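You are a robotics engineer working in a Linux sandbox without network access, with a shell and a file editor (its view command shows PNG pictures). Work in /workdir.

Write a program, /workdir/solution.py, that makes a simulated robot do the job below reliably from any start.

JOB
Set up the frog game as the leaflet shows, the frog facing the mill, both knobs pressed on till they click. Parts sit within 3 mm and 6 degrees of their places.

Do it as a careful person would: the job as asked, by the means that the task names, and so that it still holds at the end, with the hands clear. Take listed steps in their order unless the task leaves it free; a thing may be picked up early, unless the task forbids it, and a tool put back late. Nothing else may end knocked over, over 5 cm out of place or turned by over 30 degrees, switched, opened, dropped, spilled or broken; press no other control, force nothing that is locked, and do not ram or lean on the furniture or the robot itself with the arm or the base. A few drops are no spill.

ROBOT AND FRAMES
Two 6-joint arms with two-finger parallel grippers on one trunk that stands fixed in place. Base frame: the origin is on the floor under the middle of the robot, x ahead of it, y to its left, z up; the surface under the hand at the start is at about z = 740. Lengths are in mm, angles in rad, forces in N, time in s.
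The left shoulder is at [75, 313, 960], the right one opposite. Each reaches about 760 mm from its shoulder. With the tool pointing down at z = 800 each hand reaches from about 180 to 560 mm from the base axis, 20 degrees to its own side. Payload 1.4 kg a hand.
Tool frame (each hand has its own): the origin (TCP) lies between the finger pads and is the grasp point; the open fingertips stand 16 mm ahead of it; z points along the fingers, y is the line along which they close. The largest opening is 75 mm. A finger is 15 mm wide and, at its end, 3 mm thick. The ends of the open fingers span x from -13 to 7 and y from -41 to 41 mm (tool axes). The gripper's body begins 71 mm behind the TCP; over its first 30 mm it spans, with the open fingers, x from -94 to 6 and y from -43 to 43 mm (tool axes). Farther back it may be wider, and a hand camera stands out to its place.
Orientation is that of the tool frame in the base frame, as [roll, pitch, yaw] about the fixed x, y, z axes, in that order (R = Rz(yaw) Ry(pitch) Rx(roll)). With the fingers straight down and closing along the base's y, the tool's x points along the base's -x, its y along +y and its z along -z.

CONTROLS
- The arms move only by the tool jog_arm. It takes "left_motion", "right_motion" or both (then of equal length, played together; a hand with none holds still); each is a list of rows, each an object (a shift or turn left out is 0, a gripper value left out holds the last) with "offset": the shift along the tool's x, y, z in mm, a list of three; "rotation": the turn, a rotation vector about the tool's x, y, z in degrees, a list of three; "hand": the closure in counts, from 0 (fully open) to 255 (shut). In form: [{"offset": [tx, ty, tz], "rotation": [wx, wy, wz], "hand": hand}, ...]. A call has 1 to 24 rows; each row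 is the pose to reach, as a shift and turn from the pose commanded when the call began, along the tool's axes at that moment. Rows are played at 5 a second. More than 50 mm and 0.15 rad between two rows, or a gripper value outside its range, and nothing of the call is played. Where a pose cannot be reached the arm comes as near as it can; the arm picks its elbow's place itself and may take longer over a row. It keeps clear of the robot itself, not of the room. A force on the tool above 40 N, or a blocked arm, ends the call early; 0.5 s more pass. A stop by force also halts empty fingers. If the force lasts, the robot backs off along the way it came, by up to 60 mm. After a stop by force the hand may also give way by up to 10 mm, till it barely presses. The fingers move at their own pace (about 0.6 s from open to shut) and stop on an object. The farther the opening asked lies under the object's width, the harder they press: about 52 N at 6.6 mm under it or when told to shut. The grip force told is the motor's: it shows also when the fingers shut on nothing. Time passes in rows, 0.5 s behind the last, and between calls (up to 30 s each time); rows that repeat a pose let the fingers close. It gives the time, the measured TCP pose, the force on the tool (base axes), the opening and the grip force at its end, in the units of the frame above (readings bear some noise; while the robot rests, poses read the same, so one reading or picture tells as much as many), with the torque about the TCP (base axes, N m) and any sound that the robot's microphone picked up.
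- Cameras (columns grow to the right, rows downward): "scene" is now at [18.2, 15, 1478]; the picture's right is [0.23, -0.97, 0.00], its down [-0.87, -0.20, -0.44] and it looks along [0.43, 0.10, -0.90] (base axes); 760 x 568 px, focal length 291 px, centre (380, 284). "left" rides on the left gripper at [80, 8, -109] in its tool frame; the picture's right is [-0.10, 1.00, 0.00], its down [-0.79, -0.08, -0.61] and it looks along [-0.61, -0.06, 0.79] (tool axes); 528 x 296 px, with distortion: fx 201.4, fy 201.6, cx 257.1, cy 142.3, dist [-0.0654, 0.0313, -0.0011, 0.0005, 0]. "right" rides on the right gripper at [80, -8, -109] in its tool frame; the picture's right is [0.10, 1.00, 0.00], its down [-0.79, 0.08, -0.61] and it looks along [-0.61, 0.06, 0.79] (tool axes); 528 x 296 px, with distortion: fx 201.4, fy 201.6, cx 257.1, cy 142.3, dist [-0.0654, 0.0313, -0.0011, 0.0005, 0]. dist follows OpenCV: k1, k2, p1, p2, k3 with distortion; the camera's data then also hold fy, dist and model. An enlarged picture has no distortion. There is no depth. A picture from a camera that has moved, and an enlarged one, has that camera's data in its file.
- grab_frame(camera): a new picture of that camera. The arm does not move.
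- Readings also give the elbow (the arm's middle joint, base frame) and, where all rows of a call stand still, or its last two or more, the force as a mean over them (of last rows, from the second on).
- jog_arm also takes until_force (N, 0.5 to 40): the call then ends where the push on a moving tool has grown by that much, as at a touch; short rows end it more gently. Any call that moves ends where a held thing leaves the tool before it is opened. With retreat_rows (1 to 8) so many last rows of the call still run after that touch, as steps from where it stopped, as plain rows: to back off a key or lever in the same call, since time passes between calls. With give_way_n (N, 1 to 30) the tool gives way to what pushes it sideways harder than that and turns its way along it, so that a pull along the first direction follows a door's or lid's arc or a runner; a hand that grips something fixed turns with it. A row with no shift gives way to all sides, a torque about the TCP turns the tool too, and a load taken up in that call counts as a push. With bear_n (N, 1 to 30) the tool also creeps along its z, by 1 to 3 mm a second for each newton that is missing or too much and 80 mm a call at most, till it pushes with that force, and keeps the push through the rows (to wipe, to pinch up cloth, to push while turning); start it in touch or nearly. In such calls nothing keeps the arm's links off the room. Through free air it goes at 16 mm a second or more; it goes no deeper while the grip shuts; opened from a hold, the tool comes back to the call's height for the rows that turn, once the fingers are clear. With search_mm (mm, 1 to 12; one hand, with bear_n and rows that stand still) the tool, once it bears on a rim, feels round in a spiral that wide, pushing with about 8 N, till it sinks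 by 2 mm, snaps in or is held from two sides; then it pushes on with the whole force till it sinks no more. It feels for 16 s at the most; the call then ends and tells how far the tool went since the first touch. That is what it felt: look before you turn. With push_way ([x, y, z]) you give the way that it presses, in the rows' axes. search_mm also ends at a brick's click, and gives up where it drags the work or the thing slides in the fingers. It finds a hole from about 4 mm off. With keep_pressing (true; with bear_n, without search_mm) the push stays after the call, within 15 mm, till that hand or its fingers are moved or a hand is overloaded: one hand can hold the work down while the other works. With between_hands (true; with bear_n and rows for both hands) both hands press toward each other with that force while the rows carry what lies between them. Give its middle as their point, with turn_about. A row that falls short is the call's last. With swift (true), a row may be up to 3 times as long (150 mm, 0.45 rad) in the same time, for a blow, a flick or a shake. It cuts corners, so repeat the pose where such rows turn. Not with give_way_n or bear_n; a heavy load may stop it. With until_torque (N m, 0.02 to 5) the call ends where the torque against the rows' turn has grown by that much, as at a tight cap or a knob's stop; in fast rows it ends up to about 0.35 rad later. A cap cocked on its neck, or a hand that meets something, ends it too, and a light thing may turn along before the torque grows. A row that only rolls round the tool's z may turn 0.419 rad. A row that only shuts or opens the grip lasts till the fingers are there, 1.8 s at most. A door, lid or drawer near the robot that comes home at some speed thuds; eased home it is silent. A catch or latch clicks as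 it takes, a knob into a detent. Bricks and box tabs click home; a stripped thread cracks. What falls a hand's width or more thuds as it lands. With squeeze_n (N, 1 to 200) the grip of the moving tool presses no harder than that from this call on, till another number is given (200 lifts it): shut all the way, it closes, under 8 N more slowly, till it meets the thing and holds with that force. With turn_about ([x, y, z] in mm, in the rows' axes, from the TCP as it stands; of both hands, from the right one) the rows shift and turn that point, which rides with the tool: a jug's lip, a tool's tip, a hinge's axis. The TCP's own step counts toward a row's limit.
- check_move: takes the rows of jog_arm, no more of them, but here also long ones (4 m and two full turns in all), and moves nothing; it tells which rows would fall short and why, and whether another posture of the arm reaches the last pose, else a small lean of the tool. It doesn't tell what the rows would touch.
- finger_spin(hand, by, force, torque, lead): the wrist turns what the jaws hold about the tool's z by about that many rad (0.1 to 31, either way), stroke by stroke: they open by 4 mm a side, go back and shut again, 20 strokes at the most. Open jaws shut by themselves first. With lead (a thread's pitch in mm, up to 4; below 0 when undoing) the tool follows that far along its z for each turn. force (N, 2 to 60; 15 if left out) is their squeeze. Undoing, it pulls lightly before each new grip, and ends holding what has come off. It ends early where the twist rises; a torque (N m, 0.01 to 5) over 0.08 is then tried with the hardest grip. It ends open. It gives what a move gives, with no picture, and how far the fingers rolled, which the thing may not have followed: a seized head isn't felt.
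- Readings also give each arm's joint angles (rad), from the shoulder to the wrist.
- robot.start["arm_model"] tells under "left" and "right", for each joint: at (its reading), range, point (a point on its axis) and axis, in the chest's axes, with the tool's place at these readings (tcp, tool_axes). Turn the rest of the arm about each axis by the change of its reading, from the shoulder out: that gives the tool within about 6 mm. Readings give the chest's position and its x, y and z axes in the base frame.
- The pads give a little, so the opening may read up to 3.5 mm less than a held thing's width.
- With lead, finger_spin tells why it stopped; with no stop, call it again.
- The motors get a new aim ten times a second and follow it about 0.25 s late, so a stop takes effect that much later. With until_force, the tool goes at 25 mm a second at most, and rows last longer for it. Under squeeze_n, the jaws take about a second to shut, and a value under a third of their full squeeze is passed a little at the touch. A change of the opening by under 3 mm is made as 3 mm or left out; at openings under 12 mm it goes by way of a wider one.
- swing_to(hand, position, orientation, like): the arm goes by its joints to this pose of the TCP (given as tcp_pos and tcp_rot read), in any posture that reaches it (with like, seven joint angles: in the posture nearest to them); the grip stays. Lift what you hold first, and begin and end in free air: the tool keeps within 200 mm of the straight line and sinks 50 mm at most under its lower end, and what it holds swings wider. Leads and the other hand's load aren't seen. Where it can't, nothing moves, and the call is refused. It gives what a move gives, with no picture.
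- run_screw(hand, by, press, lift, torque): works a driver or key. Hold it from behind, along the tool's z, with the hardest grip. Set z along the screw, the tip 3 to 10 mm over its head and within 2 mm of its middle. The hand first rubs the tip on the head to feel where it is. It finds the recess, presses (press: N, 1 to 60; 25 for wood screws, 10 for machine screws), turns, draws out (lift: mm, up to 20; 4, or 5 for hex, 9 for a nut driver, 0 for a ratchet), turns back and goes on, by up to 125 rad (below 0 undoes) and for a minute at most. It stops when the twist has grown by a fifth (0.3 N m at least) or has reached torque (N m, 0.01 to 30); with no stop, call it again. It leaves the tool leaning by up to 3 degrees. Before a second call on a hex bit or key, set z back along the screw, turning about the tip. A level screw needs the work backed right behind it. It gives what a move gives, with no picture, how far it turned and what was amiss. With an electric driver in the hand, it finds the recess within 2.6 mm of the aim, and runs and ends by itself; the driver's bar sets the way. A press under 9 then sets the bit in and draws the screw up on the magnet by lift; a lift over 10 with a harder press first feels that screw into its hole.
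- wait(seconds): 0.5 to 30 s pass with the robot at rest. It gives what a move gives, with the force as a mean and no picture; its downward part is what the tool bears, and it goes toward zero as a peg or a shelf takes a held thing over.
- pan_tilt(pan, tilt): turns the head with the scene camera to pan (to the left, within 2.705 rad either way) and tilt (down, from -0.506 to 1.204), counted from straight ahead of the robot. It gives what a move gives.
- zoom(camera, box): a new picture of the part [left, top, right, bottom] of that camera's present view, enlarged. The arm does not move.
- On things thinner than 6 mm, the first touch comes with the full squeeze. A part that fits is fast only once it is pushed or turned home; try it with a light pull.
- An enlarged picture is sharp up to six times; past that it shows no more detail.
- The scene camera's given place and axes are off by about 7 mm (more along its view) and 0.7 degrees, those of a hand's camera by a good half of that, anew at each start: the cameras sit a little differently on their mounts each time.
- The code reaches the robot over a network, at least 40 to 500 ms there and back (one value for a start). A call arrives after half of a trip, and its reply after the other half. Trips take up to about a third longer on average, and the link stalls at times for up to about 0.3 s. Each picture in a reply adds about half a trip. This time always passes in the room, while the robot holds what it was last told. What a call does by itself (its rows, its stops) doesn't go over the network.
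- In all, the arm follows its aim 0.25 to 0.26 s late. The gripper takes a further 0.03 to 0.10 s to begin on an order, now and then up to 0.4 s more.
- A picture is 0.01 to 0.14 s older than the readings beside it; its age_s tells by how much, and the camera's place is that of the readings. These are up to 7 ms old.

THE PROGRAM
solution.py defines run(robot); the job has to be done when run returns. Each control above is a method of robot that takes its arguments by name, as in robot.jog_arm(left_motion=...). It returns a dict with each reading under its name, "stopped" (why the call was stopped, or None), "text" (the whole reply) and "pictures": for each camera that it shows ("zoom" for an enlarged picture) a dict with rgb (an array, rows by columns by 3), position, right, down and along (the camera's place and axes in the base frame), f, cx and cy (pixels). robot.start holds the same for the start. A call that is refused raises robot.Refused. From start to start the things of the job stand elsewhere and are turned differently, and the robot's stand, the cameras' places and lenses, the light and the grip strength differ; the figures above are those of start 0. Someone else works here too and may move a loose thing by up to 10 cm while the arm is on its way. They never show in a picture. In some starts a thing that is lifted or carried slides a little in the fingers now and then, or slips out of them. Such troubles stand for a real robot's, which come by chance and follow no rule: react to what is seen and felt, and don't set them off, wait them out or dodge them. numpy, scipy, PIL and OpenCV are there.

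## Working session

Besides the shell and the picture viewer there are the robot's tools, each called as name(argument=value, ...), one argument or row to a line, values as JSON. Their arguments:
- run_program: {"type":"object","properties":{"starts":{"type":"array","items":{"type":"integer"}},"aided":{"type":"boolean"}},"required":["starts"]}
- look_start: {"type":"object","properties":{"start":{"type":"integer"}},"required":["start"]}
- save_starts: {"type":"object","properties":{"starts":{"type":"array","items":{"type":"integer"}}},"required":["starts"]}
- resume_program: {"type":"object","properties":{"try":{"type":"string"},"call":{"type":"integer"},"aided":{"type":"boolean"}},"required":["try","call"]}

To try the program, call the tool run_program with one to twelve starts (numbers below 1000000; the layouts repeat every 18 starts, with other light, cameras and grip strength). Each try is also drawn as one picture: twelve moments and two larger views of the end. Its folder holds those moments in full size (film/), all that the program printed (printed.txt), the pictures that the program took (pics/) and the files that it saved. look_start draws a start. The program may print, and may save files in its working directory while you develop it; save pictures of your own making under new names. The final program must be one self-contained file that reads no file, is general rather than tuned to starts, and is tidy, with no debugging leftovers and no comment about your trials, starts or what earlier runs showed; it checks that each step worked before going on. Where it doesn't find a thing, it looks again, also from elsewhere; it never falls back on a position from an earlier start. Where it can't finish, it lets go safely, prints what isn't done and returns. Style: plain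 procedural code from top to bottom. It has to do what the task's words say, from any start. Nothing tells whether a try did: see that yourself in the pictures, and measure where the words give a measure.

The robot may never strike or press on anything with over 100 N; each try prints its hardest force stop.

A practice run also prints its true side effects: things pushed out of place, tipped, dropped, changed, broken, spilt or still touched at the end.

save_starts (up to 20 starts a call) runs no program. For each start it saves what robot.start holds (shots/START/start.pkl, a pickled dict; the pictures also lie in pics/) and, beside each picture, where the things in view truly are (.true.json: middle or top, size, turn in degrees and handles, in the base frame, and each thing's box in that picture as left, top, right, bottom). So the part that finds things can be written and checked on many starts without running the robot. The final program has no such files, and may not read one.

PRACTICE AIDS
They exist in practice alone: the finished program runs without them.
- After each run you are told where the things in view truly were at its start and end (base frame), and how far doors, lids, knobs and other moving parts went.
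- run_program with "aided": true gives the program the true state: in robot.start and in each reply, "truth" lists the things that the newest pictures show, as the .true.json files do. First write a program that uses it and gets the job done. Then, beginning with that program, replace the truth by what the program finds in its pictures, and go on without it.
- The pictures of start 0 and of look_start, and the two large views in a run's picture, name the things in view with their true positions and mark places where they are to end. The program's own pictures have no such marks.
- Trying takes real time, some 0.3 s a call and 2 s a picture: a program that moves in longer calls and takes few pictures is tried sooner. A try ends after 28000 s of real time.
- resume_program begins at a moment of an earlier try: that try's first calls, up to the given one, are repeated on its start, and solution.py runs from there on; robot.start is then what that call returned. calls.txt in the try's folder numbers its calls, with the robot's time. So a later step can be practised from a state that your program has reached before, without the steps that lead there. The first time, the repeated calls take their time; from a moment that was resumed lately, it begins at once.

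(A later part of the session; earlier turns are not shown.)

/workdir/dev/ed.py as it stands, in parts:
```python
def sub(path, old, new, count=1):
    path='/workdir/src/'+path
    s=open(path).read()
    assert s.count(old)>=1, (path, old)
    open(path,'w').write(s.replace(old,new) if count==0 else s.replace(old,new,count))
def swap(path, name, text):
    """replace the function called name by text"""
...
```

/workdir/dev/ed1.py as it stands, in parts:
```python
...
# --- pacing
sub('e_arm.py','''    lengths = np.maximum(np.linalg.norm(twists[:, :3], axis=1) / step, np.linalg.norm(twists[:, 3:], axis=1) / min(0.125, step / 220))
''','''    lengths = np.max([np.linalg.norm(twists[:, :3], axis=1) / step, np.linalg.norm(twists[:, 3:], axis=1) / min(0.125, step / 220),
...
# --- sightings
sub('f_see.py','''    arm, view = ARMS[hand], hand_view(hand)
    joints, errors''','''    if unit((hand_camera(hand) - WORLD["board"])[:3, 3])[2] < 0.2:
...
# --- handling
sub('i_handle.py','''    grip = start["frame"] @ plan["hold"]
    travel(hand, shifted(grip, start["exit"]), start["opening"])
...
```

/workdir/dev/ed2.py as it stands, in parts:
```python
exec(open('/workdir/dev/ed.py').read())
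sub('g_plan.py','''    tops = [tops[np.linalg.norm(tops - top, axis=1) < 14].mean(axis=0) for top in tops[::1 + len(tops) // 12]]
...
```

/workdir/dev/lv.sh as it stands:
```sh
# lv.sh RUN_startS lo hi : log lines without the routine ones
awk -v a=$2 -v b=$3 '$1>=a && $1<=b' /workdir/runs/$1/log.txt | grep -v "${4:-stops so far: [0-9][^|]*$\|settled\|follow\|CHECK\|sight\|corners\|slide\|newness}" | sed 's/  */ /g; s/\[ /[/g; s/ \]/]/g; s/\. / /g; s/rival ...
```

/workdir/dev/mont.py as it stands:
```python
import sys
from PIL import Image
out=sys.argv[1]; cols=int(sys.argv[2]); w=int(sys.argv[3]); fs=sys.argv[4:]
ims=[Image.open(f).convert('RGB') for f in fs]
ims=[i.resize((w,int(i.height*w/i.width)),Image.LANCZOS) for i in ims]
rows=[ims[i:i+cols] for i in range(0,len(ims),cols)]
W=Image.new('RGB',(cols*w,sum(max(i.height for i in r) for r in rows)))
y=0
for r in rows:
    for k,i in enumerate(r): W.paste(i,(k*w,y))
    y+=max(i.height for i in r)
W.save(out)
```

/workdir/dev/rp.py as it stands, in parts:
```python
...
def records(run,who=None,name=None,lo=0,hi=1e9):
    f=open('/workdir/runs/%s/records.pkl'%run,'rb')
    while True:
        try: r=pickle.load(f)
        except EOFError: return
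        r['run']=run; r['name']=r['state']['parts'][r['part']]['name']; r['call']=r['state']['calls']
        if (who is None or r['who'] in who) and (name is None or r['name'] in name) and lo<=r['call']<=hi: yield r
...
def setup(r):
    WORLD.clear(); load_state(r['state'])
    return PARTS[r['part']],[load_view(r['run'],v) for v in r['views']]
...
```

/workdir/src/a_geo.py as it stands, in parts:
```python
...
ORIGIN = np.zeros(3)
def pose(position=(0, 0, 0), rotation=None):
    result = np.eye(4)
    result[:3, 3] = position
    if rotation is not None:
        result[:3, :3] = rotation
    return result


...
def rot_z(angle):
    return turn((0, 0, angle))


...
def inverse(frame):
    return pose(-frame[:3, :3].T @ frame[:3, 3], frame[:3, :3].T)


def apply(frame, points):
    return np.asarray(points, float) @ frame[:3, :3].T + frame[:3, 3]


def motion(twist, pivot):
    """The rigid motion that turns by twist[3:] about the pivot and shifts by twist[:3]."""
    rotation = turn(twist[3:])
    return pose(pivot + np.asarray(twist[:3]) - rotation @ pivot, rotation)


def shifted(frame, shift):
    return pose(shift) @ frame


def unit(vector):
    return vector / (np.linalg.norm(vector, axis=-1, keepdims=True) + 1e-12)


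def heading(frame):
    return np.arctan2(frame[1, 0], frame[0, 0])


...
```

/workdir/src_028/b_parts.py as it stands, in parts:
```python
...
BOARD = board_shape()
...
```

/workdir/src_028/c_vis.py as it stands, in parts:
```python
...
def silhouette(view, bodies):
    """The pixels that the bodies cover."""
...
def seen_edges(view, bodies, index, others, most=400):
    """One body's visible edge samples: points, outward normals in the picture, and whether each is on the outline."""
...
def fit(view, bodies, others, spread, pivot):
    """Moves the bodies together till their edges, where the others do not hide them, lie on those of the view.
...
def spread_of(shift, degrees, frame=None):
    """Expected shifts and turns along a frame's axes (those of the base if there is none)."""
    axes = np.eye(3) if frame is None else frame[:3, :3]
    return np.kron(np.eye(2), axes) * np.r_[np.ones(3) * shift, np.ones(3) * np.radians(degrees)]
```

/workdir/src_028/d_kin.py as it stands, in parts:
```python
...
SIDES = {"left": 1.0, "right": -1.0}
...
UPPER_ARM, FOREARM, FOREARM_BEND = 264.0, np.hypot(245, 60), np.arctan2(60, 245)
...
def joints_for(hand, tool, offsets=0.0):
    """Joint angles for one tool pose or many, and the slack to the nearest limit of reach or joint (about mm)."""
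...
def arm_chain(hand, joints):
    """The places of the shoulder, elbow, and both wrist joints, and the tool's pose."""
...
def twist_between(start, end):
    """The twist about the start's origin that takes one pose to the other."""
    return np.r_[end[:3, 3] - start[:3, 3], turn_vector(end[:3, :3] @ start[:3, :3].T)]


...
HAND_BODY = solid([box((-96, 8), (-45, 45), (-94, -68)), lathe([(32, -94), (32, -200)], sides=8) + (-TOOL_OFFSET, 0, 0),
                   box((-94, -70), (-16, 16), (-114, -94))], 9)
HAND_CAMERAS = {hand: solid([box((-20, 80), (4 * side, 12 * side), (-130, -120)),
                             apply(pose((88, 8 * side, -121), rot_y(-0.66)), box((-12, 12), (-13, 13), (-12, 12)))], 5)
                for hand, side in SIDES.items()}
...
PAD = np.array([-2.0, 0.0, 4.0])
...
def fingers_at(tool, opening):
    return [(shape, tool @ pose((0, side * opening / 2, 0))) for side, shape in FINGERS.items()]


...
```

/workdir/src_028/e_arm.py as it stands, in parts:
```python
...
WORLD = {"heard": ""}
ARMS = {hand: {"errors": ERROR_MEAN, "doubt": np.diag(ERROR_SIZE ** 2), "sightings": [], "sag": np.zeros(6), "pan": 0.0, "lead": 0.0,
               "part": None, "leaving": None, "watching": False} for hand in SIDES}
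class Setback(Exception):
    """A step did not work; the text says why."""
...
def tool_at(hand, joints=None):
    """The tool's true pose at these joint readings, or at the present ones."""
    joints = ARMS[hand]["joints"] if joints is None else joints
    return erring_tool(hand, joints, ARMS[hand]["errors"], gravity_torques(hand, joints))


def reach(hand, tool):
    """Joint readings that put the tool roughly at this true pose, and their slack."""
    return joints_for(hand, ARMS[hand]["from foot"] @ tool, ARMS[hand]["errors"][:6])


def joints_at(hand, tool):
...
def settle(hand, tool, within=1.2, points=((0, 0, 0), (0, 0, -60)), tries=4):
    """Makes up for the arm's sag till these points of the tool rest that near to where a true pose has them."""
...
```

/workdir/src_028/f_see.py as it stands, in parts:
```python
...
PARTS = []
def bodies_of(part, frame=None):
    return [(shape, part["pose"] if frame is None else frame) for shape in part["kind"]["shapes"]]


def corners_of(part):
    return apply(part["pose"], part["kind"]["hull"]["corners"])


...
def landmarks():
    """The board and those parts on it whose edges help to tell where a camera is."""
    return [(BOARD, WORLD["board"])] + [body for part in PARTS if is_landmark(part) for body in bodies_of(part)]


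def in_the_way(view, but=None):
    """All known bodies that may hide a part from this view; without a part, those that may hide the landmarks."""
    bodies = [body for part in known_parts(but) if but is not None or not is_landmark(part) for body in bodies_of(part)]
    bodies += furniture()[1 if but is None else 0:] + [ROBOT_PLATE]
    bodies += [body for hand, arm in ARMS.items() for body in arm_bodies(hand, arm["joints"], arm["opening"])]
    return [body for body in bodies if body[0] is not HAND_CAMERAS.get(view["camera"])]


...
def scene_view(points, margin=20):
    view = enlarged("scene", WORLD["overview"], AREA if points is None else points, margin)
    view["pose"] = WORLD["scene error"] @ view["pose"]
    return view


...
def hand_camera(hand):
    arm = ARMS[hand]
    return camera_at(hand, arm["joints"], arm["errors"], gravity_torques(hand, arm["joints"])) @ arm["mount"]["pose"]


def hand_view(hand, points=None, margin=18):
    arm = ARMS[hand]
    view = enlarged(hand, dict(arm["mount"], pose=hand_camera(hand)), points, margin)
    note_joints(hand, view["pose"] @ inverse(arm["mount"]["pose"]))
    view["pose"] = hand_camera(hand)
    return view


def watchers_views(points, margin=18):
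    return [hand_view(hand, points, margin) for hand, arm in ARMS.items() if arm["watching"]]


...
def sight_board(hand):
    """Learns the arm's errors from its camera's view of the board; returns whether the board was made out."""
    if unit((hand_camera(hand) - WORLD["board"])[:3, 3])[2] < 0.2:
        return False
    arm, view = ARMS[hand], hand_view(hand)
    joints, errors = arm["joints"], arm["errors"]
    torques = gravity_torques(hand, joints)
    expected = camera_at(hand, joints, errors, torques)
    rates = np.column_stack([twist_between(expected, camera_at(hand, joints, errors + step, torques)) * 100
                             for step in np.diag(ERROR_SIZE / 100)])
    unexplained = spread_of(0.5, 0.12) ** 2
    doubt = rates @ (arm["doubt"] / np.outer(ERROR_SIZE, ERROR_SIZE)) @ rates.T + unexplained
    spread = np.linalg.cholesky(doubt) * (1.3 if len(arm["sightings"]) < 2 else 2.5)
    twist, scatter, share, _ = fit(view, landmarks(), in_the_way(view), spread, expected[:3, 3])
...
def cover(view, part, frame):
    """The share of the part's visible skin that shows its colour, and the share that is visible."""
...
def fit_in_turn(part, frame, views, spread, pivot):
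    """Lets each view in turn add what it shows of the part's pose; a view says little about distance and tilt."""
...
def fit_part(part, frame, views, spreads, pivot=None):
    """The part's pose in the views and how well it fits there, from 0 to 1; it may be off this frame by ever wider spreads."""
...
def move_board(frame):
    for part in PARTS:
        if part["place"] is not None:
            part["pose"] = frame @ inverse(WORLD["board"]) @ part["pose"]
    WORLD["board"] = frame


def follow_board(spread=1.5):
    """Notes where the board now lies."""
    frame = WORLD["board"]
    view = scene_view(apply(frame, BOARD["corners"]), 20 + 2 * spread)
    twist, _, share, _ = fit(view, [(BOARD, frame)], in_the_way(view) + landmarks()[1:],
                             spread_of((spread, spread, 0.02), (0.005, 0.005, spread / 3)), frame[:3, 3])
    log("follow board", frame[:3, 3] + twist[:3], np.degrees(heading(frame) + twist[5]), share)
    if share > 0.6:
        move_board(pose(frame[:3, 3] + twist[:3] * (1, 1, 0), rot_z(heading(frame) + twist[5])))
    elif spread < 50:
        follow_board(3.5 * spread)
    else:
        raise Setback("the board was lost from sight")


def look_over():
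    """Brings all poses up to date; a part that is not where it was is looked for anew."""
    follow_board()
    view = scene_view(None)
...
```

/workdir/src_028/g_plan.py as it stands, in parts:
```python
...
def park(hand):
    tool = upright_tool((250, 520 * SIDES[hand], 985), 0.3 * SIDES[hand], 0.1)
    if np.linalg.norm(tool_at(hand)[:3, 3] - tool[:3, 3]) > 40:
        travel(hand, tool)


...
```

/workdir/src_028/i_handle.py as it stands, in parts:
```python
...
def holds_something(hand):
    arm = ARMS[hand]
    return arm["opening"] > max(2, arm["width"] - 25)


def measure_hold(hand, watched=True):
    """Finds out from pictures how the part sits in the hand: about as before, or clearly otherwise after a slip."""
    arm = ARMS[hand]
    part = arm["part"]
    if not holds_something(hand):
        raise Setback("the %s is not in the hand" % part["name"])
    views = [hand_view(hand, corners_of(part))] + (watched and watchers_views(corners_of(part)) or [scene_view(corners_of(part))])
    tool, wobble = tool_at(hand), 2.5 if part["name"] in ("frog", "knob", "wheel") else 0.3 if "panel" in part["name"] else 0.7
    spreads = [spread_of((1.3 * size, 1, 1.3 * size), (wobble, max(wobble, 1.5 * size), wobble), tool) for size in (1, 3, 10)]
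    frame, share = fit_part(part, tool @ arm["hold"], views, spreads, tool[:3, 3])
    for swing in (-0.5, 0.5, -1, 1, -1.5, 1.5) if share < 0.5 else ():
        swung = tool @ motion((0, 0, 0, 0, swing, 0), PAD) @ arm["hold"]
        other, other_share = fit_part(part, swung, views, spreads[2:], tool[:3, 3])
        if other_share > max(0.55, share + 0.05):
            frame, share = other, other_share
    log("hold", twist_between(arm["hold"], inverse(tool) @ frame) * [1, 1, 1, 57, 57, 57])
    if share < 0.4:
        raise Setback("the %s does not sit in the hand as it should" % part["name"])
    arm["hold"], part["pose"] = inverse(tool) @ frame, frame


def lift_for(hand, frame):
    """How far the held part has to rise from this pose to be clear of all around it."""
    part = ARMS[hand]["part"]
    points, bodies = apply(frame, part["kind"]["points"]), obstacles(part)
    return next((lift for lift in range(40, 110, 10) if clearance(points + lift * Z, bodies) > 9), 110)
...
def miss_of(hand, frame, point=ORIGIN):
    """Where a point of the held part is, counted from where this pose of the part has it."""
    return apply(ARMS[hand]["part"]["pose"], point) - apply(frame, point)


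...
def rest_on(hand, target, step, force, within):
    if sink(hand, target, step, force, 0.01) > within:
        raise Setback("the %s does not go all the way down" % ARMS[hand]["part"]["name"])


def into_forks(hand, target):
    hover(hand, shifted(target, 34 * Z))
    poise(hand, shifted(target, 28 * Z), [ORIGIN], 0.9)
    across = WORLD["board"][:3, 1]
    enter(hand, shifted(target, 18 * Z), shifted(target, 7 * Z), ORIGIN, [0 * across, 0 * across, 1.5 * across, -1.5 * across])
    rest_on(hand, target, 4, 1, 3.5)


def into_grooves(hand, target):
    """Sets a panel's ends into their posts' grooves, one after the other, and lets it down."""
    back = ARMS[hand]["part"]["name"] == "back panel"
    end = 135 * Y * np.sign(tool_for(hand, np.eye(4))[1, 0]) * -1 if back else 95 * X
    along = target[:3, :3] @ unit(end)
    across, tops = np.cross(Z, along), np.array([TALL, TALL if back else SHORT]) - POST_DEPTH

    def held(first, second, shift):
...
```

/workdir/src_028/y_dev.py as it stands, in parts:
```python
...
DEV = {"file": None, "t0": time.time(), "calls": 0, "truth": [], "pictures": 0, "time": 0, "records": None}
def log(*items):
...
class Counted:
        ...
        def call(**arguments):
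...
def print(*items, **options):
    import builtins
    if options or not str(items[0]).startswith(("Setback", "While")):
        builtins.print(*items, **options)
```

View /workdir/dev/m.png

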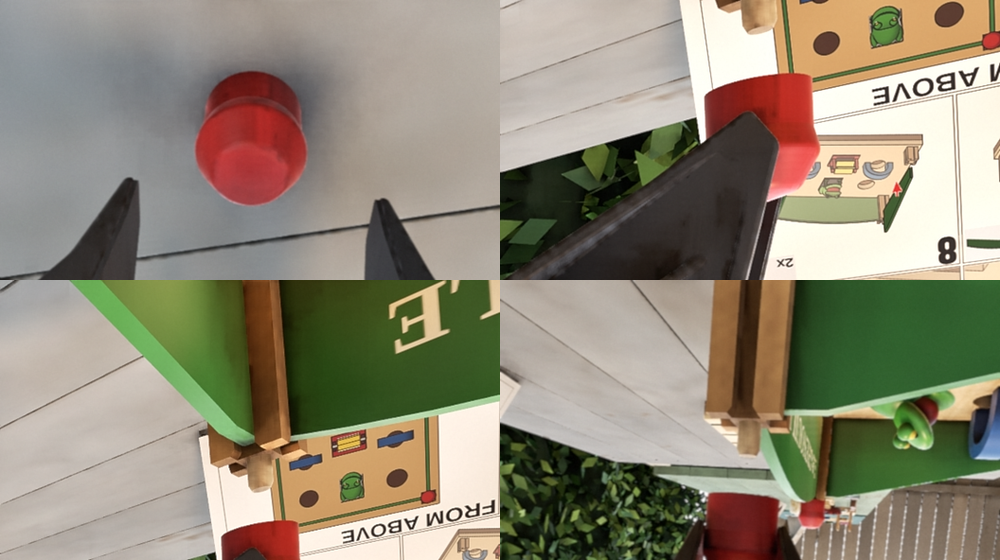

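```bash
cd /workdir; sed -n '/^def zooms/,/^def records/p' dev/rp.py | head -14; cat > dev/zp.py <<'EOF'
# zp.py RUN call... -> prints picture paths of these zoom calls
import sys,glob
run=sys.argv[1]
calls=[int(l.split()[0]) for l in open('/workdir/runs/%s/calls.txt'%run) if l.split()[-1]=='zoom']
pics=sorted(glob.glob('/workdir/runs/%s/pics/*_zoom.png'%run),key=lambda f:int(f.split('/')[-1].split('_')[0]))
m=dict(zip(calls,pics))
print(' '.join(m[int(c)] for c in sys.argv[2:]))
EOF
python dev/mont.py dev/m.png 3 420 $(python dev/zp.py 028_start39 912 943 948)
```

```text
def zooms(run):
    calls=[l.split() for l in open('/workdir/runs/%s/calls.txt'%run)]
    z=[int(c[0]) for c in calls if c[0].isdigit() and c[-1]=='zoom']
    pics=sorted(glob.glob('/workdir/runs/%s/pics/*_zoom.png'%run),key=lambda p:int(p.split('/')[-1].split('_')[0]))
    z=z[len(z)-len(pics):]
    return dict(zip(z,pics))
def records(run,who=None,name=None,lo=0,hi=1e9):
```

View /workdir/dev/m.png

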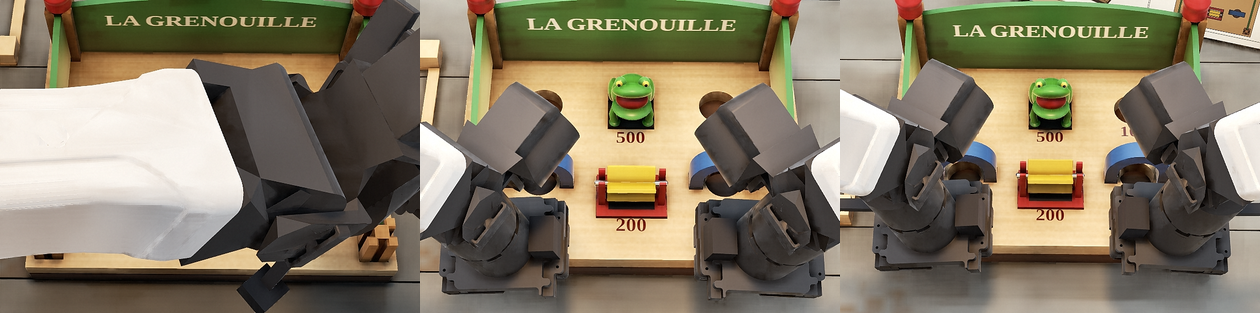

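```bash
cd /workdir; sh dev/lv.sh 028_start47 272 312 | cut -c1-230 | grep -v confirm | head -20; echo; sh dev/lv.sh 028_start47 744 850 | grep -v " hold \| watch" | cut -c1-150 | head -52
```

```text
273 STEP bridge at [-40 86.] 1
274 fit look_closer bridge 0.81 0 ((s 0.81 150)) [0.2 -0.1 0 -0.1 -0.1 -0.2] 
274 PLAN bridge right 3.24 True 18 [-0 2.5 50.7] [0 -1.4 -9.9] (40 40) False
277 fit come_to bridge 0.91 0 ((r 0.91 97)) [4 -2 -0.1 -0 0.1 0.5] 
279 fit come_to bridge 0.89 0 ((r 0.89 118)) [0.9 1.2 0.3 0 0.1 0.2] 
283 grasp 17.40 18
286 fit measure_hold bridge 0.52 2 ((s 0.72 150) (r 0.37 82)) [2.6 -12.5 -39.5 0.3 -0.3 0.4] 
286 hold [17.1 -0.3 37.8 0.2 -0.4 -0.4]
288 travel miss right [15.3 -3 -37.7] [328.8 61.5 884.3]
289 SETBACK the right arm fell short 
301 fit look_closer bridge 0.00 0 ((s 0.00 150)) [0 0 0 0 0 0.] 
301 lost bridge 0.00 1.00
303 STEP bridge at [-40 86.] 2
303 watch right 123 0.79 [-112.1 21.3 54.7] [4.6 4.6 -7.6]
308 fit inspect bridge 0.81 0 ((s 0.88 150) (r 0.74 150)) [2.1 -2 -1.7 0.6 1.1 -0.4] 
310 fit look_closer bridge 0.78 0 ((s 0.88 150) (r 0.69 150)) [0.5 -0.3 -0.9 -0 0.1 0.] 
311 PLAN bridge right 4.55 True 64 [-2.3 0 13.1] [3.7 0 9.3] (75.00) True

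751 fit look_closer side panel 0.97 0 ((r 0.98 122) (s 0.96 150)) [-1.4 1.4 0.4 0.6 -0.3 0.] 
751 DONE side panel True True
754 STEP knob at [102 142.] 1
755 fit look_closer knob 0.89 0 ((s 0.89 74)) [0.1 -0.1 0 0 -0.1 -0.] 
755 PLAN knob left 3.85 True 27 [-8.3 0 25.4] [6.2 0 -7.9] (49 49) False
759 fit come_to knob 0.90 0 ((l 0.90 88)) [1.9 1.1 0.1 -0.1 -0 1.3] 
759 bore 0.99
762 fit come_to knob 0.83 0 ((l 0.83 87)) [-1.8 -1.3 -0.1 0 0.1 -1.7] 
764 grasp 25.50 27
767 fit measure_hold knob 0.79 0 ((l 0.79 68) (s 0.00 0)) [-0.2 0.6 1.3 1.9 1.3 -4.1] 
774 fit measure_hold knob 0.74 0 ((r 0.68 64) (l 0.81 63)) [0.8 -5.7 -0.1 -2.2 0.1 2.7] 
776 fit onto_peg tall post 0.64 0 ((l 0.83 150) (r 0.45 150)) [-0.5 0.8 0.2 -0.1 0.1 -0.7] 
776 peg [-0.4 1.1 0.2]
780 fit measure_hold knob 0.77 0 ((r 0.70 61) (l 0.84 64)) [-0.2 -1.3 0.4 0.2 0.2 -1.7] 
785 fit measure_hold knob 0.77 0 ((r 0.78 62) (l 0.76 63)) [-0 -0.2 -0.3 -0.2 0.3 1.6] 
785 above [0 0 0.] [-0.2 0.5 0.1]
786 below [1.1 -1.9 5.1]
788 fit measure_hold knob 0.70 2 ((l 0.79 64) (r 0.77 65)) [0.2 -0.7 0.9 -0.8 -0.3 -2.9] 
788 below [0.5 -2.5 6.1]
792 fit measure_hold knob 0.78 0 ((l 0.79 64) (r 0.77 61)) [-0.8 0.6 -0.7 0.6 0.9 -1.1] 
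795 fit measure_hold knob 0.76 0 ((l 0.80 63) (r 0.71 62)) [0 -0.6 -0.1 -0.1 -0.1 -0.3] 
795 above [0 0 0.] [-0.3 -0.1 -0.1]
796 below [2.7 -3.1 5.7]
798 fit measure_hold knob 0.77 0 ((l 0.77 64) (r 0.77 62)) [0.1 0 0.9 -1 0.3 -1.] 
798 below [2 -3 6.5]
802 fit measure_hold knob 0.74 0 ((l 0.73 64) (r 0.74 62)) [-0.3 0.4 -0.7 0.8 0.1 0.1] 
806 fit measure_hold knob 0.74 0 ((r 0.75 63) (l 0.74 64)) [0.4 -0.1 -0.1 0.5 -0.5 1.8] 
806 above [1.2 0 0.] [1.4 0.8 -0.2]
807 below [2.6 -2.3 5.5]
809 fit measure_hold knob 0.77 0 ((l 0.75 64) (r 0.78 61)) [0.1 -0 0.9 -1.4 0 -0.9] 
809 below [2.2 -2.2 6.3]
813 fit measure_hold knob 0.77 0 ((r 0.78 63) (l 0.77 67)) [0 0 -0.9 0.8 -0.1 2.1] 
817 fit measure_hold knob 0.78 0 ((r 0.75 64) (l 0.81 63)) [0.1 -0.1 0.2 0.4 -0.1 0.8] 
817 above [0 1.2 0.] [-0.1 1.7 0.7]
818 below [0 -1.7 5.3]
820 fit measure_hold knob 0.79 0 ((l 0.78 63) (r 0.79 61)) [0.1 0.6 0.9 -0.8 -0.1 -0.7] 
820 below [-0.2 -0.9 6.1]
824 fit measure_hold knob 0.79 0 ((r 0.79 62) (l 0.78 64)) [0.1 -0.3 -0.9 -0 -0 1.6] 
831 fit measure_hold knob 0.80 0 ((l 0.84 63) (r 0.76 62)) [-0.2 -0.4 -0.2 0.1 -0.3 -1.4] 
831 above [-1.2 -0 -0.] [-1.7 -0.5 -0.3]
832 below [-1 -4 5.5]
834 fit measure_hold knob 0.77 0 ((r 0.79 60) (l 0.75 64)) [-0.1 0.3 0.9 -0.7 0.3 -1.3] 
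834 below [-1.7 -3.7 6.6]
838 fit measure_hold knob 0.80 0 ((r 0.81 63) (l 0.80 64)) [0.1 0 -0.6 0.8 0.1 1.3] 
843 fit measure_hold knob 0.78 0 ((l 0.81 63) (r 0.75 62)) [-0 -0.4 0 -0 0.2 -1.] 
843 above [-0 -1.2 -0.] [-0.8 -0.7 -0.1]
844 below [-0.2 -5.7 5.1]
846 fit measure_hold knob 0.74 1 ((l 0.77 63) (r 0.79 61)) [0.2 0.7 0.9 -1 -0.2 -0.7] 
846 below [-0.3 -4.6 6.4]
850 fit measure_hold knob 0.79 0 ((r 0.78 63) (l 0.80 63)) [-0.2 -0.2 -1 0.7 0.2 1.8] 
850 SETBACK the knob does not go in 
```

```bash
cd /workdir; grep "^76[5-9] \|^77[0-9] \|^79[01] " runs/028_start47/log.txt | grep "sight\|watch\|hold \[" | cut -c1-170; ls runs/028_start47/fit_28[4-6]* runs/028_start47/fit_77[0-6]*; python dev/mont.py dev/m.png 3 430 runs/028_start47/fit_28[5-6]* runs/028_start47/fit_77[0-6]*
```

```text
767 hold [-0.3  0.3 -1.4  2.2  2.2  3.5]
768 watch right 40 0.87 [-194.9  -10.1   96. ] [ 5.7  5.7 -6. ]
770 sight right 0.61 [ 1.9 -3.2  0.  -0.6 -0.4 -0.6] [1.3 1.  1. ]
772 sight left 0.80 [ 0.7 -0.1 -0.9 -0.   0.1  0. ] [0.1 0.2 0.1]
774 hold [-4.4  0.4  3.8 -1.6 -2.2 -2.2]
790 sight left 0.80 [ 0.  -0.3 -0.4  0.   0.1  0. ] [0.1 0.1 0.1]
runs/028_start47/fit_285_right_bridge.jpg
runs/028_start47/fit_286_scene_bridge.jpg
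runs/028_start47/fit_770_right_sight.jpg
runs/028_start47/fit_772_left_sight.jpg
runs/028_start47/fit_773_left_knob.jpg
runs/028_start47/fit_774_right_knob.jpg
runs/028_start47/fit_775_right_tallpost.jpg
runs/028_start47/fit_776_left_tallpost.jpg
```

View /workdir/dev/m.png

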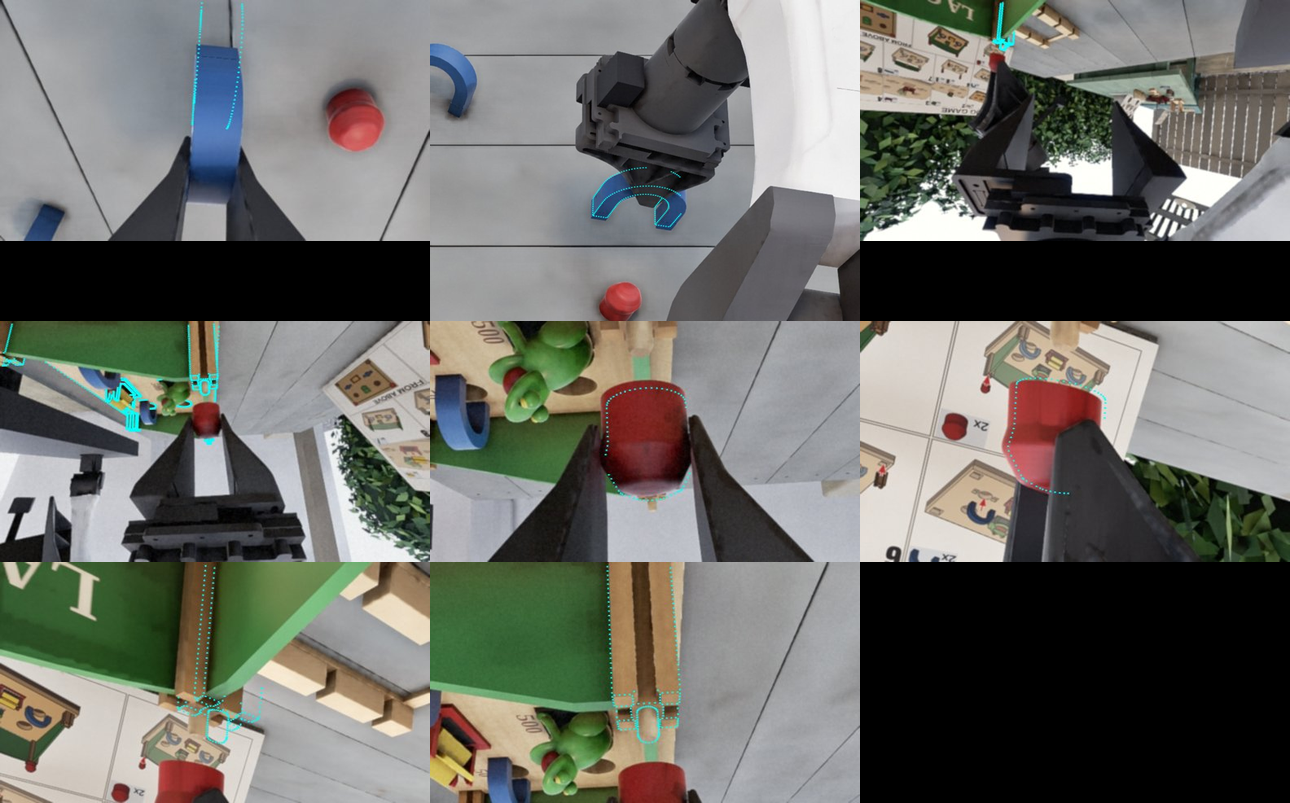

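```bash
cd /workdir; sed -n '/^def records/,$p' dev/rp.py | head -30; grep -h "^[0-9]* sight" runs/028_*/log.txt | python -c "
import sys,re,numpy as np
R=[]
for l in sys.stdin:
    v=[float(x) for x in re.findall(r'-?\d+\.?\d*',l)]
    R.append((v[1],np.linalg.norm(v[2:5]),np.linalg.norm(v[5:8]),max(v[8:11])))
R=np.array(R); print(len(R))
for lo,hi in ((0,.15),(.15,.35),(.35,.55),(.55,.85),(.85,1.2),(1.2,99)):
    k=(R[:,3]>lo)&(R[:,3]<=hi)
    print(lo,hi,k.sum(),'share',np.percentile(R[k,0],[0,5,50]).round(2) if k.any() else '','corr',np.percentile(R[k,1],[50,95,100]).round(1) if k.any() else '')
"
```

```text
def records(run,who=None,name=None,lo=0,hi=1e9):
    f=open('/workdir/runs/%s/records.pkl'%run,'rb')
    while True:
        try: r=pickle.load(f)
        except EOFError: return
        r['run']=run; r['name']=r['state']['parts'][r['part']]['name']; r['call']=r['state']['calls']
        if (who is None or r['who'] in who) and (name is None or r['name'] in name) and lo<=r['call']<=hi: yield r
def load_view(run,v):
    w=view_of(load_pic(zooms(run)[v['call']]),WORLD['gains'][v['camera']])
    return dict(v,rgb=w['rgb'],maps={})
def setup(r):
    WORLD.clear(); load_state(r['state'])
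    return PARTS[r['part']],[load_view(r['run'],v) for v in r['views']]
def err(r,frame):
    if isinstance(r['truth'],str): return np.full(3,np.nan)
    m=KINDS[r['name']]['hull']['middle']
    return r['truth']+apply(frame,m)-apply(r['best'][0],m)
def redo(r):
    part,views=setup(r)
    frame,share=fit_part(part,r['frame'],views,r['spreads'],r['pivot'])
    return frame,share,part,views
782
0 0.15 8 share [0.79 0.79 0.8 ] corr [0.5 0.5 0.6]
0.15 0.35 152 share [0.68 0.73 0.85] corr [1.1 2.2 3. ]
0.35 0.55 260 share [0.64 0.73 0.86] corr [ 1.2  2.9 18.5]
0.55 0.85 203 share [0.37 0.7  0.84] corr [1.  2.  4.9]
0.85 1.2 95 share [0.49 0.7  0.84] corr [ 1.7  5.9 17.3]
1.2 99 64 share [0.17 0.3  0.9 ] corr [ 5.  22.6 34.8]
```

```bash
cd /workdir; cat > /tmp/t.py <<'EOF'
exec(open('/workdir/dev/rp.py').read())
r=next(records('028_start47',['measure_hold'],None,286,286))
part,views=setup(r)
for k,sp in enumerate(r['spreads']):
    for o in (1,-1):
        f,s=fit_in_turn(part,r['frame'],views[::o],sp,r['pivot'])
        print(k,o,round(s,2),DEV['shares'],(twist_between(r['frame'],f)*[1,1,1,57,57,57]).round(1))
for v in views: print(v['camera'],cover(v,part,r['frame']), fit(v,bodies_of(part,r['frame']),in_the_way(v,part),spread_of(8,3),r['pivot'])[0::2])
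EOF
python /tmp/t.py; grep "^28[3-6] " runs/028_start47/calls.txt; for f in runs/028_*/log.txt; do awk '/ watch /{w=$3} / sight /{ if (w==$3) print FILENAME, $0; w="" }' $f; done | awk '$5<0.68' | cut -c6-130
```

```text
0 1 0.39 {'r': (np.float64(0.96), 67), 's': (np.float64(0.08), 121)} [ 0.9  0.6  1.8 -0.5 -0.9  0.1]
0 -1 0.37 {'s': (np.float64(0.11), 150), 'r': (np.float64(0.96), 67)} [ 0.9  0.6  1.8 -0.5 -0.9  0.1]
1 1 0.42 {'r': (np.float64(0.97), 66), 's': (np.float64(0.12), 119)} [ 0.6 -0.5  3.1 -1.7 -0.7 -0. ]
1 -1 0.38 {'s': (np.float64(0.12), 150), 'r': (np.float64(0.97), 66)} [ 0.6 -0.5  3.1 -1.7 -0.7 -0. ]
2 1 0.42 {'r': (np.float64(0.96), 66), 's': (np.float64(0.12), 119)} [ 0.5 -0.9  3.6 -1.8 -0.6 -0. ]
2 -1 0.6 {'s': (np.float64(0.72), 150), 'r': (np.float64(0.37), 82)} [  2.6 -12.5 -39.5   0.3  -0.3   0.4]
right (0.9137931034482759, 0.90625) (array([ 0.  ,  0.58,  3.67, -0.03, -0.02, -0.01]), np.float64(0.9715408353582503))
scene (0.17307692307692307, 0.46017699115044247) (array([-19.55,   3.3 , -15.18,  -0.  ,   0.  ,  -0.01]), np.float64(0.7434474063077637))
283 456.6 s jog_arm
284 458.6 s jog_arm
285 458.8 s zoom
286 459.2 s zoom
028_start39/log.txt 269 sight right 0.67 [ 0.4 -0.4  2.3 -0.1 -0.4  0.1] [0.9 0.9 1.3]
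028_start39/log.txt 369 sight left 0.64 [ 1.1  0.1 -0.2  0.1 -0.2  0. ] [0.5 0.7 0.5]
028_start39/log.txt 519 sight right 0.65 [-2.4 -1.7  2.2 -0.  -0.6 -0. ] [0.7 0.6 0.7]
028_start47/log.txt 770 sight right 0.61 [ 1.9 -3.2  0.  -0.6 -0.4 -0.6] [1.3 1.  1. ]
```

```bash
cd /workdir; cat > /tmp/t.py <<'EOF'
exec(open('/workdir/dev/rp.py').read())
r=next(records('028_start47',['measure_hold'],None,286,286))
part,views=setup(r)
v=views[1]; a=ARMS['right']
print('joints',a['joints'].round(3),'aim',a['aim'].round(3),'sag',a['sag'].round(3))
print('tool',tool_at('right')[:3,3].round(1),'at aim',tool_at('right',a['aim']-a['sag'])[:3,3].round(1),'slack',reach('right',tool_at('right'))[1])
im=(np.clip(v['rgb'],0,1)*255).astype(np.uint8).copy()
for b,c in ((bodies_of(part,r['frame']),(0,255,255)),(fingers_at(tool_at('right'),a['opening'])+[(HAND_BODY,tool_at('right')),(HAND_CAMERAS['right'],tool_at('right'))],(255,255,0))):
    for one in b:
        cs,_=cv2.findContours(silhouette(v,[one]),cv2.RETR_EXTERNAL,cv2.CHAIN_APPROX_NONE); cv2.drawContours(im,cs,-1,c,1)
cv2.imwrite('/workdir/dev/m.png',im[...,::-1])
EOF
python /tmp/t.py; grep "^27[5-9] \|^28[0-9] " runs/028_start47/calls.txt | tr '\n' ';'; grep "^27[5-9] \|^28[0-4] " runs/028_start47/log.txt | cut -c1-140
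```

```text
joints [-0.19  1.25  0.44  1.28  0.12 -1.56] aim [-0.19  1.26  0.41  1.42  0.12 -1.56] sag [ 0.   -0.    0.01 -0.   -0.   -0.01]
tool [ 608.9 -438.2  829.5] at aim [ 581.2 -432.9  830.9] slack 2.615796610362736
275 445.6 s jog_arm;276 449.7 s jog_arm;277 450.0 s zoom;278 451.4 s jog_arm;279 451.6 s zoom;280 453.2 s jog_arm;281 454.2 s jog_arm;282 455.2 s jog_arm;283 456.6 s jog_arm;284 458.6 s jog_arm;285 458.8 s zoom;286 459.2 s zoom;287 466.6 s jog_arm;288 468.2 s jog_arm;289 469.2 s swing_to;277 fit come_to bridge 0.91 0 ((r 0.91 97)) [ 4.  -2.  -0.1 -0.   0.1  0.5] 
278   settled 0 0.95
279 fit come_to bridge 0.89 0 ((r 0.89 118)) [0.9 1.2 0.3 0.  0.1 0.2] 
282   settled 2 0.96
283 grasp 17.40 18
```

View /workdir/dev/m.png

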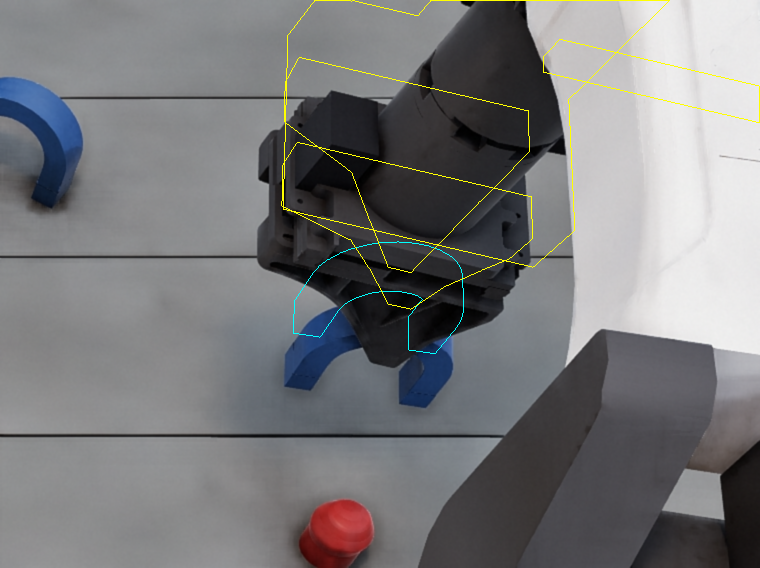

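```bash
cd /workdir; cat > /tmp/t.py <<'EOF'
exec(open('/workdir/dev/rp.py').read())
for r in records('028_start47',['measure_hold','come_to'],None,277,286):
    part,views=setup(r); a=ARMS['right']
    print(r['call'],'read',a['read'][:3,3].round(1),'fk',arm_chain('right',a['joints'])[1][:3,3].round(1),'motor aim',a['motor aim'][:3,3].round(1),'true',tool_at('right')[:3,3].round(1),'part',r['frame'][:3,3].round(1))
    print('   j',a['joints'].round(3),'aim',a['aim'].round(3), 'z',a['read'][:3,2].round(2),a['motor aim'][:3,2].round(2))
print(ARMS['right']['errors'][:10].round(3))
EOF
python /tmp/t.py; sed -n '/^JOINT_LOW/p;/^JOINT_HIGH/p;/^def joints_for/,/^def [a-z]/p' src/d_kin.py; grep -c "" runs/028_start47/log.txt; grep "TEXT" runs/028_start47/log.txt | cut -c1-200 | head
```

```text
277 read [ 575.2 -430.5  834.1] fk [ 575.1 -431.   834.1] motor aim [ 573.8 -429.7  833.6] true [ 576.6 -436.3  830.9] part [ 576.9 -429.8  740.1]
   j [-0.2   1.17  0.58  1.32  0.12 -1.54] aim [-0.2   1.18  0.57  1.33  0.12 -1.55] z [ 0.09  0.1  -0.99] [ 0.08  0.1  -0.99]
279 read [ 579.5 -429.9  810.3] fk [ 579.4 -430.3  810.3] motor aim [ 578.6 -429.1  809.7] true [ 580.8 -435.7  807.2] part [ 580.9 -431.8  740. ]
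   j [-0.2   1.22  0.57  1.28  0.12 -1.55] aim [-0.2   1.22  0.58  1.28  0.11 -1.55] z [ 0.09  0.1  -0.99] [ 0.08  0.1  -0.99]
286 read [ 607.7 -431.7  834.2] fk [ 607.6 -432.3  834.2] motor aim [ 578.9 -424.9  833. ] true [ 608.9 -438.2  829.5] part [ 615.2 -437.2  779.4]
   j [-0.19  1.25  0.44  1.28  0.12 -1.56] aim [-0.19  1.26  0.41  1.42  0.12 -1.56] z [ 0.19  0.08 -0.98] [ 0.07  0.1  -0.99]
[-0.01  0.02 -0.    0.05  0.02 -0.02 -0.   -0.   -0.01 -0.02]
JOINT_LOW = np.array([-2.58, -1.535, 0.035, -1.535, -1.535, -2.059])
JOINT_HIGH = np.array([2.58, 2.059, 3.054, 1.535, 1.535, 2.059])
def joints_for(hand, tool, offsets=0.0):
    """Joint angles for one tool pose or many, and the slack to the nearest limit of reach or joint (about mm)."""
    x, y, z = np.moveaxis(tool[..., :3, 3] - TOOL_LENGTH * tool[..., :3, 2] - TOOL_OFFSET * tool[..., :3, 0] - shoulder(hand), -1, 0)
    pan = np.arctan2(y, x)
    ahead = np.cos(pan) * tool[..., 0, 2] + np.sin(pan) * tool[..., 1, 2]
    across = np.cos(pan)[..., None] * tool[..., 1, :3] - np.sin(pan)[..., None] * tool[..., 0, :3]
    pitch = np.arctan2(-tool[..., 2, 2], ahead)
    out, up = np.hypot(x, y) - 20 - WRIST_LINK * np.cos(pitch), z + WRIST_LINK * np.sin(pitch)
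    span = np.hypot(out, up)
    bend = np.arccos(np.clip((span ** 2 - UPPER_ARM ** 2 - FOREARM ** 2) / (2 * UPPER_ARM * FOREARM), -1, 1))
    lift = np.arctan2(out, up) - np.arctan2(FOREARM * np.sin(bend), UPPER_ARM + FOREARM * np.cos(bend))
    elbow = bend + FOREARM_BEND
    joints = np.stack([pan, lift, elbow, pitch + np.pi / 2 - lift - elbow, np.arcsin(np.clip(across[..., 2], -1, 1)),
                       np.arctan2(across[..., 0], across[..., 1])], axis=-1) - offsets
    return joints, np.minimum(UPPER_ARM + FOREARM - span, 150 * np.minimum(joints - JOINT_LOW, JOINT_HIGH - joints).min(axis=-1))


def arm_chain(hand, joints):
801
```

```bash
cd /workdir; grep -H "travel miss" runs/02[3-8]_*/log.txt | cut -c6-120 | head -30; grep -n "^FOREARM_BEND\|^UPPER_ARM" src/d_kin.py; cat > /tmp/t.py <<'EOF'
exec(open('/workdir/dev/rp.py').read())
import glob
out=[]
for d in sorted(glob.glob('/workdir/runs/028_*')):
    run=d.split('/')[-1]
    for r in records(run,['measure_hold','come_to']):
        for h,a in r['state']['arms'].items():
            off=np.linalg.norm((a['read']-a['motor aim'])[:3,3]); sl=joints_for(h,a['motor aim'])
            st=UPPER_ARM+FOREARM-np.sqrt(UPPER_ARM**2+FOREARM**2+2*UPPER_ARM*FOREARM*np.cos(sl[0][2]-FOREARM_BEND))
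            if st<9 or off>9: out.append((round(float(st),1),round(float(off),1),run[-2:],r['call'],r['who'][:4],r['name'][:5],h[0]))
for o in sorted(out)[:40]: print(*o,end=' | ')
EOF
python /tmp/t.py
```

```text
023_start11/log.txt:157 travel miss right [  1.1  -1.2 -13.6] [ 340.3  -77.3 1059.4]
023_start4/log.txt:135 travel miss right [  0.8  -1.1 -10.4] [ 340.3  -77.3 1059.4]
024_start10/log.txt:174 travel miss right [  2.8  -1.6 -10.3] [ 425.6  -68.1 1055.8]
024_start12/log.txt:134 travel miss right [-5.3 -1.2 -7.2] [ 370.4   98.6 1070.6]
024_start2/log.txt:183 travel miss right [273.1 279.7  -2.2] [ 250. -520.  985.]
028_start47/log.txt:288 travel miss right [ 15.3  -3.  -37.7] [328.8  61.5 884.3]
5:UPPER_ARM, FOREARM, FOREARM_BEND = 264.0, np.hypot(245, 60), np.arctan2(60, 245)
1.9 29.6 47 286 meas bridg r | 5.8 4.4 44 365 meas tall  l | 6.6 2.5 37 273 come bridg r | 7.1 1.7 47 277 come bridg r | 7.5 1.4 47 279 come bridg r | 32.8 11.9 43 721 meas knob r | 33.3 10.0 45 782 meas knob r | 45.0 9.2 37 734 meas knob r | 47.4 9.6 41 107 meas frog r | 101.9 9.8 36 222 meas wheel r | 226.8 11.2 36 539 meas short l | 246.6 9.9 45 524 meas short l | 
```

```bash
cd /workdir; sh dev/lv.sh 024_start2 160 190 | cut -c1-200 | tail -14; grep "^18[0-6] " runs/024_start2/calls.txt | tr '\n' ';'
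```

```text
174 fit measure_hold mill 0.86 0 ((r 0.85 150) (s 0.87 150)) [0.8 0.3 -0.8 -0.2 -0.3 -0.1] 
174 hold [-0.7 0.2 0.9 0.2 -0.3 0.]
175 CHAOS drop mill 5 [512.2 -232.9 883.4]
176 HEARD thud
177 TEXT right hand out of reach, approached as far as the arm can: row 2 (row 2: joint 4 at its end (1 is at the shoulder); short by 6.0 mm and 0.0 rad)
179 SETBACK CHAOS: the held thing left the tool 
182 TEXT right hand out of reach, approached as far as the arm can: row 1 (row 1: joint 4 at its end (1 is at the shoulder); short by 31.0 mm and 0.035 rad)
183 travel miss right [273.1 279.7 -2.2] [250 -520 985.]
184 SETBACK in recovery the right arm fell short 
188 confirm scene 1 mill 0.36 [515.1 -230.8 739.9] up [-0 0 10.] 
189 confirm scene 1 mill 0.34 [515.3 -230.3 739.9] up [-0 0 10.] 
190 confirm scene 1 mill 0.79 [496.5 -230.6 758.7] up [10 0.1 0.3] 
190 STEP mill at [-58 0.] 2
190 watch right 158 0.79 [24.4 -111.8 81.8] [5.3 3.7 -7.6]
180 247.0 s jog_arm;181 248.8 s jog_arm;182 249.6 s jog_arm;183 250.4 s swing_to;184 251.2 s swing_to;185 254.4 s jog_arm;186 254.5 s zoom;
```

```bash
cd /workdir; cat > /tmp/e4.py <<'EOF'
exec(open('/workdir/dev/ed.py').read())
sub('d_kin.py','def joints_for(hand, tool, offsets=0.0):','def joints_for(hand, tool, offsets=0.0, least_bend=0.0):')
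sub('d_kin.py','(2 * UPPER_ARM * FOREARM), -1, 1))','(2 * UPPER_ARM * FOREARM), -1, np.cos(least_bend)))')
swap('e_arm.py','reach','''
def reach(hand, tool):
    """Joint readings that put the tool roughly at this true pose, and their slack. The elbow stays a little bent: a straight arm shakes."""
    return joints_for(hand, ARMS[hand]["from foot"] @ tool, ARMS[hand]["errors"][:6], 0.27)
''')
sub('i_handle.py','''    rest_on(hand, target, 4, 1, 3.5)
''','''    rest_on(hand, target, 4, 1, 3.5)
    # The axle has play along its length, so the wheel is shifted to the middle before it is let go.
    for _ in range(3):
        aside = miss_of(hand, target) @ across
        log("aside", aside)
        if abs(aside) < 0.7:
            break
        settle(hand, shifted(tool_at(hand), -aside * across), 0.5, [ORIGIN], 3)
        measure_hold(hand)
''')
swap('f_see.py','follow_board','''
def follow_board(spread=1.5):
    """Notes where the board now lies. Where its own edges do not tell, a watching hand makes way and the large parts on it help."""
    frame, bodies = WORLD["board"], [(BOARD, WORLD["board"])]
    for shift in np.multiply(spread, (1, 3.5, 12, 42)):
        view = scene_view(apply(frame, BOARD["corners"]), 20 + 2 * shift)
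        others = [body for body in in_the_way(view, {}) if all(body[0] is not shape for shape, _ in bodies)]
        twist, _, share, _ = fit(view, bodies, others, spread_of((shift, shift, 0.02), (0.005, 0.005, shift / 3)), frame[:3, 3])
        log("follow board", frame[:3, 3] + twist[:3], np.degrees(heading(frame) + twist[5]), share)
        if share > 0.6:
            move_board(pose(frame[:3, 3] + twist[:3] * (1, 1, 0), rot_z(heading(frame) + twist[5])))
            return
        bodies[1:] = [bodies_of(part)[0] for part in PARTS if part["place"] is not None and part["name"] in ("mill", "back panel")]
        for hand in SIDES:
            if ARMS[hand]["watching"]:
                park(hand)
    raise Setback("the board was lost from sight")
''')
sub('f_see.py','''    if unit((hand_camera(hand) - WORLD["board"])[:3, 3])[2] < 0.2:
        return False
    arm, view = ARMS[hand], hand_view(hand)
''','''    arm, view = ARMS[hand], dict(ARMS[hand]["mount"], pose=hand_camera(hand), camera=hand)
    points = np.vstack([seen_edges(view, landmarks(), index, in_the_way(view), 30)[0] for index in range(len(landmarks()))])
    if len(points) < 10 or unit((view["pose"] - WORLD["board"])[:3, 3])[2] < 0.2:
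        return False
    view = hand_view(hand, points if len(arm["sightings"]) > 3 else None, 40)
''')
swap('i_handle.py','measure_hold','''
def measure_hold(hand, watched=True):
    """Finds out from pictures how the part sits in the hand: about as before, or, if a second look agrees, clearly otherwise."""
    arm = ARMS[hand]
    part = arm["part"]
    if not holds_something(hand):
        raise Setback("the %s is not in the hand" % part["name"])
    wobble = 2.5 if part["name"] in ("frog", "knob", "wheel") else 0.3 if "panel" in part["name"] else 0.7
    for _ in range(2):
        views = [hand_view(hand, corners_of(part))] + (watched and watchers_views(corners_of(part)) or [scene_view(corners_of(part))])
        tool = tool_at(hand)
        spreads = [spread_of((1.3 * size, 1, 1.3 * size), (wobble, max(wobble, 1.5 * size), wobble), tool) for size in (1, 3, 10)]
        frame, share = fit_part(part, tool @ arm["hold"], views, spreads, tool[:3, 3])
        if share > 0.5 and np.linalg.norm((frame - tool @ arm["hold"])[:3, 3]) < 12:
            break
    for swing in (-0.5, 0.5, -1, 1, -1.5, 1.5) if share < 0.5 else ():
        swung = tool @ motion((0, 0, 0, 0, swing, 0), PAD) @ arm["hold"]
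        other, other_share = fit_part(part, swung, views, spreads[2:], tool[:3, 3])
        if other_share > max(0.55, share + 0.05):
            frame, share = other, other_share
    log("hold", twist_between(arm["hold"], inverse(tool) @ frame) * [1, 1, 1, 57, 57, 57])
    if share < 0.4:
        raise Setback("the %s does not sit in the hand as it should" % part["name"])
    arm["hold"], part["pose"] = inverse(tool) @ frame, frame
''')
EOF
python /tmp/e4.py; cat > dev/tries.py <<'EOF'
import sys,glob,re,collections
res=collections.defaultdict(list)
for f in sorted(glob.glob('/workdir/runs/%s_*/log.txt'%sys.argv[1])):
    name=None;n=0;c=0
    for l in open(f):
        w=l.split()
        if len(w)<2: continue
        if w[1] in('STEP','END'):
            if name and n: res[name].append((n,f.split('/')[-2][9:],c))
            m=re.match(r'\d+ STEP (.*) at ',l); name=m and m.group(1); n=0; c=w[0]
        if w[1] in('dip','above'): n+=1
for k,v in res.items():
    base=2 if 'panel' in k else 1
    print(k,len(v),[(n,s,c) for n,s,c in v if n>base])
EOF
python dev/tries.py 028
```

```text
frog 12 []
mill 12 [(2, '39', '189'), (2, '46', '138')]
wheel 12 []
bridge 24 [(2, '36', '305'), (2, '37', '270'), (2, '41', '278'), (2, '42', '305'), (2, '45', '246')]
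tall post 24 [(2, '39', '441'), (3, '42', '408')]
short post 24 [(2, '36', '507'), (2, '45', '491')]
back panel 12 []
side panel 24 [(3, '37', '623'), (3, '40', '587')]
knob 25 [(2, '36', '752'), (2, '37', '702'), (2, '38', '706'), (2, '43', '690'), (2, '45', '751'), (6, '47', '754')]
```

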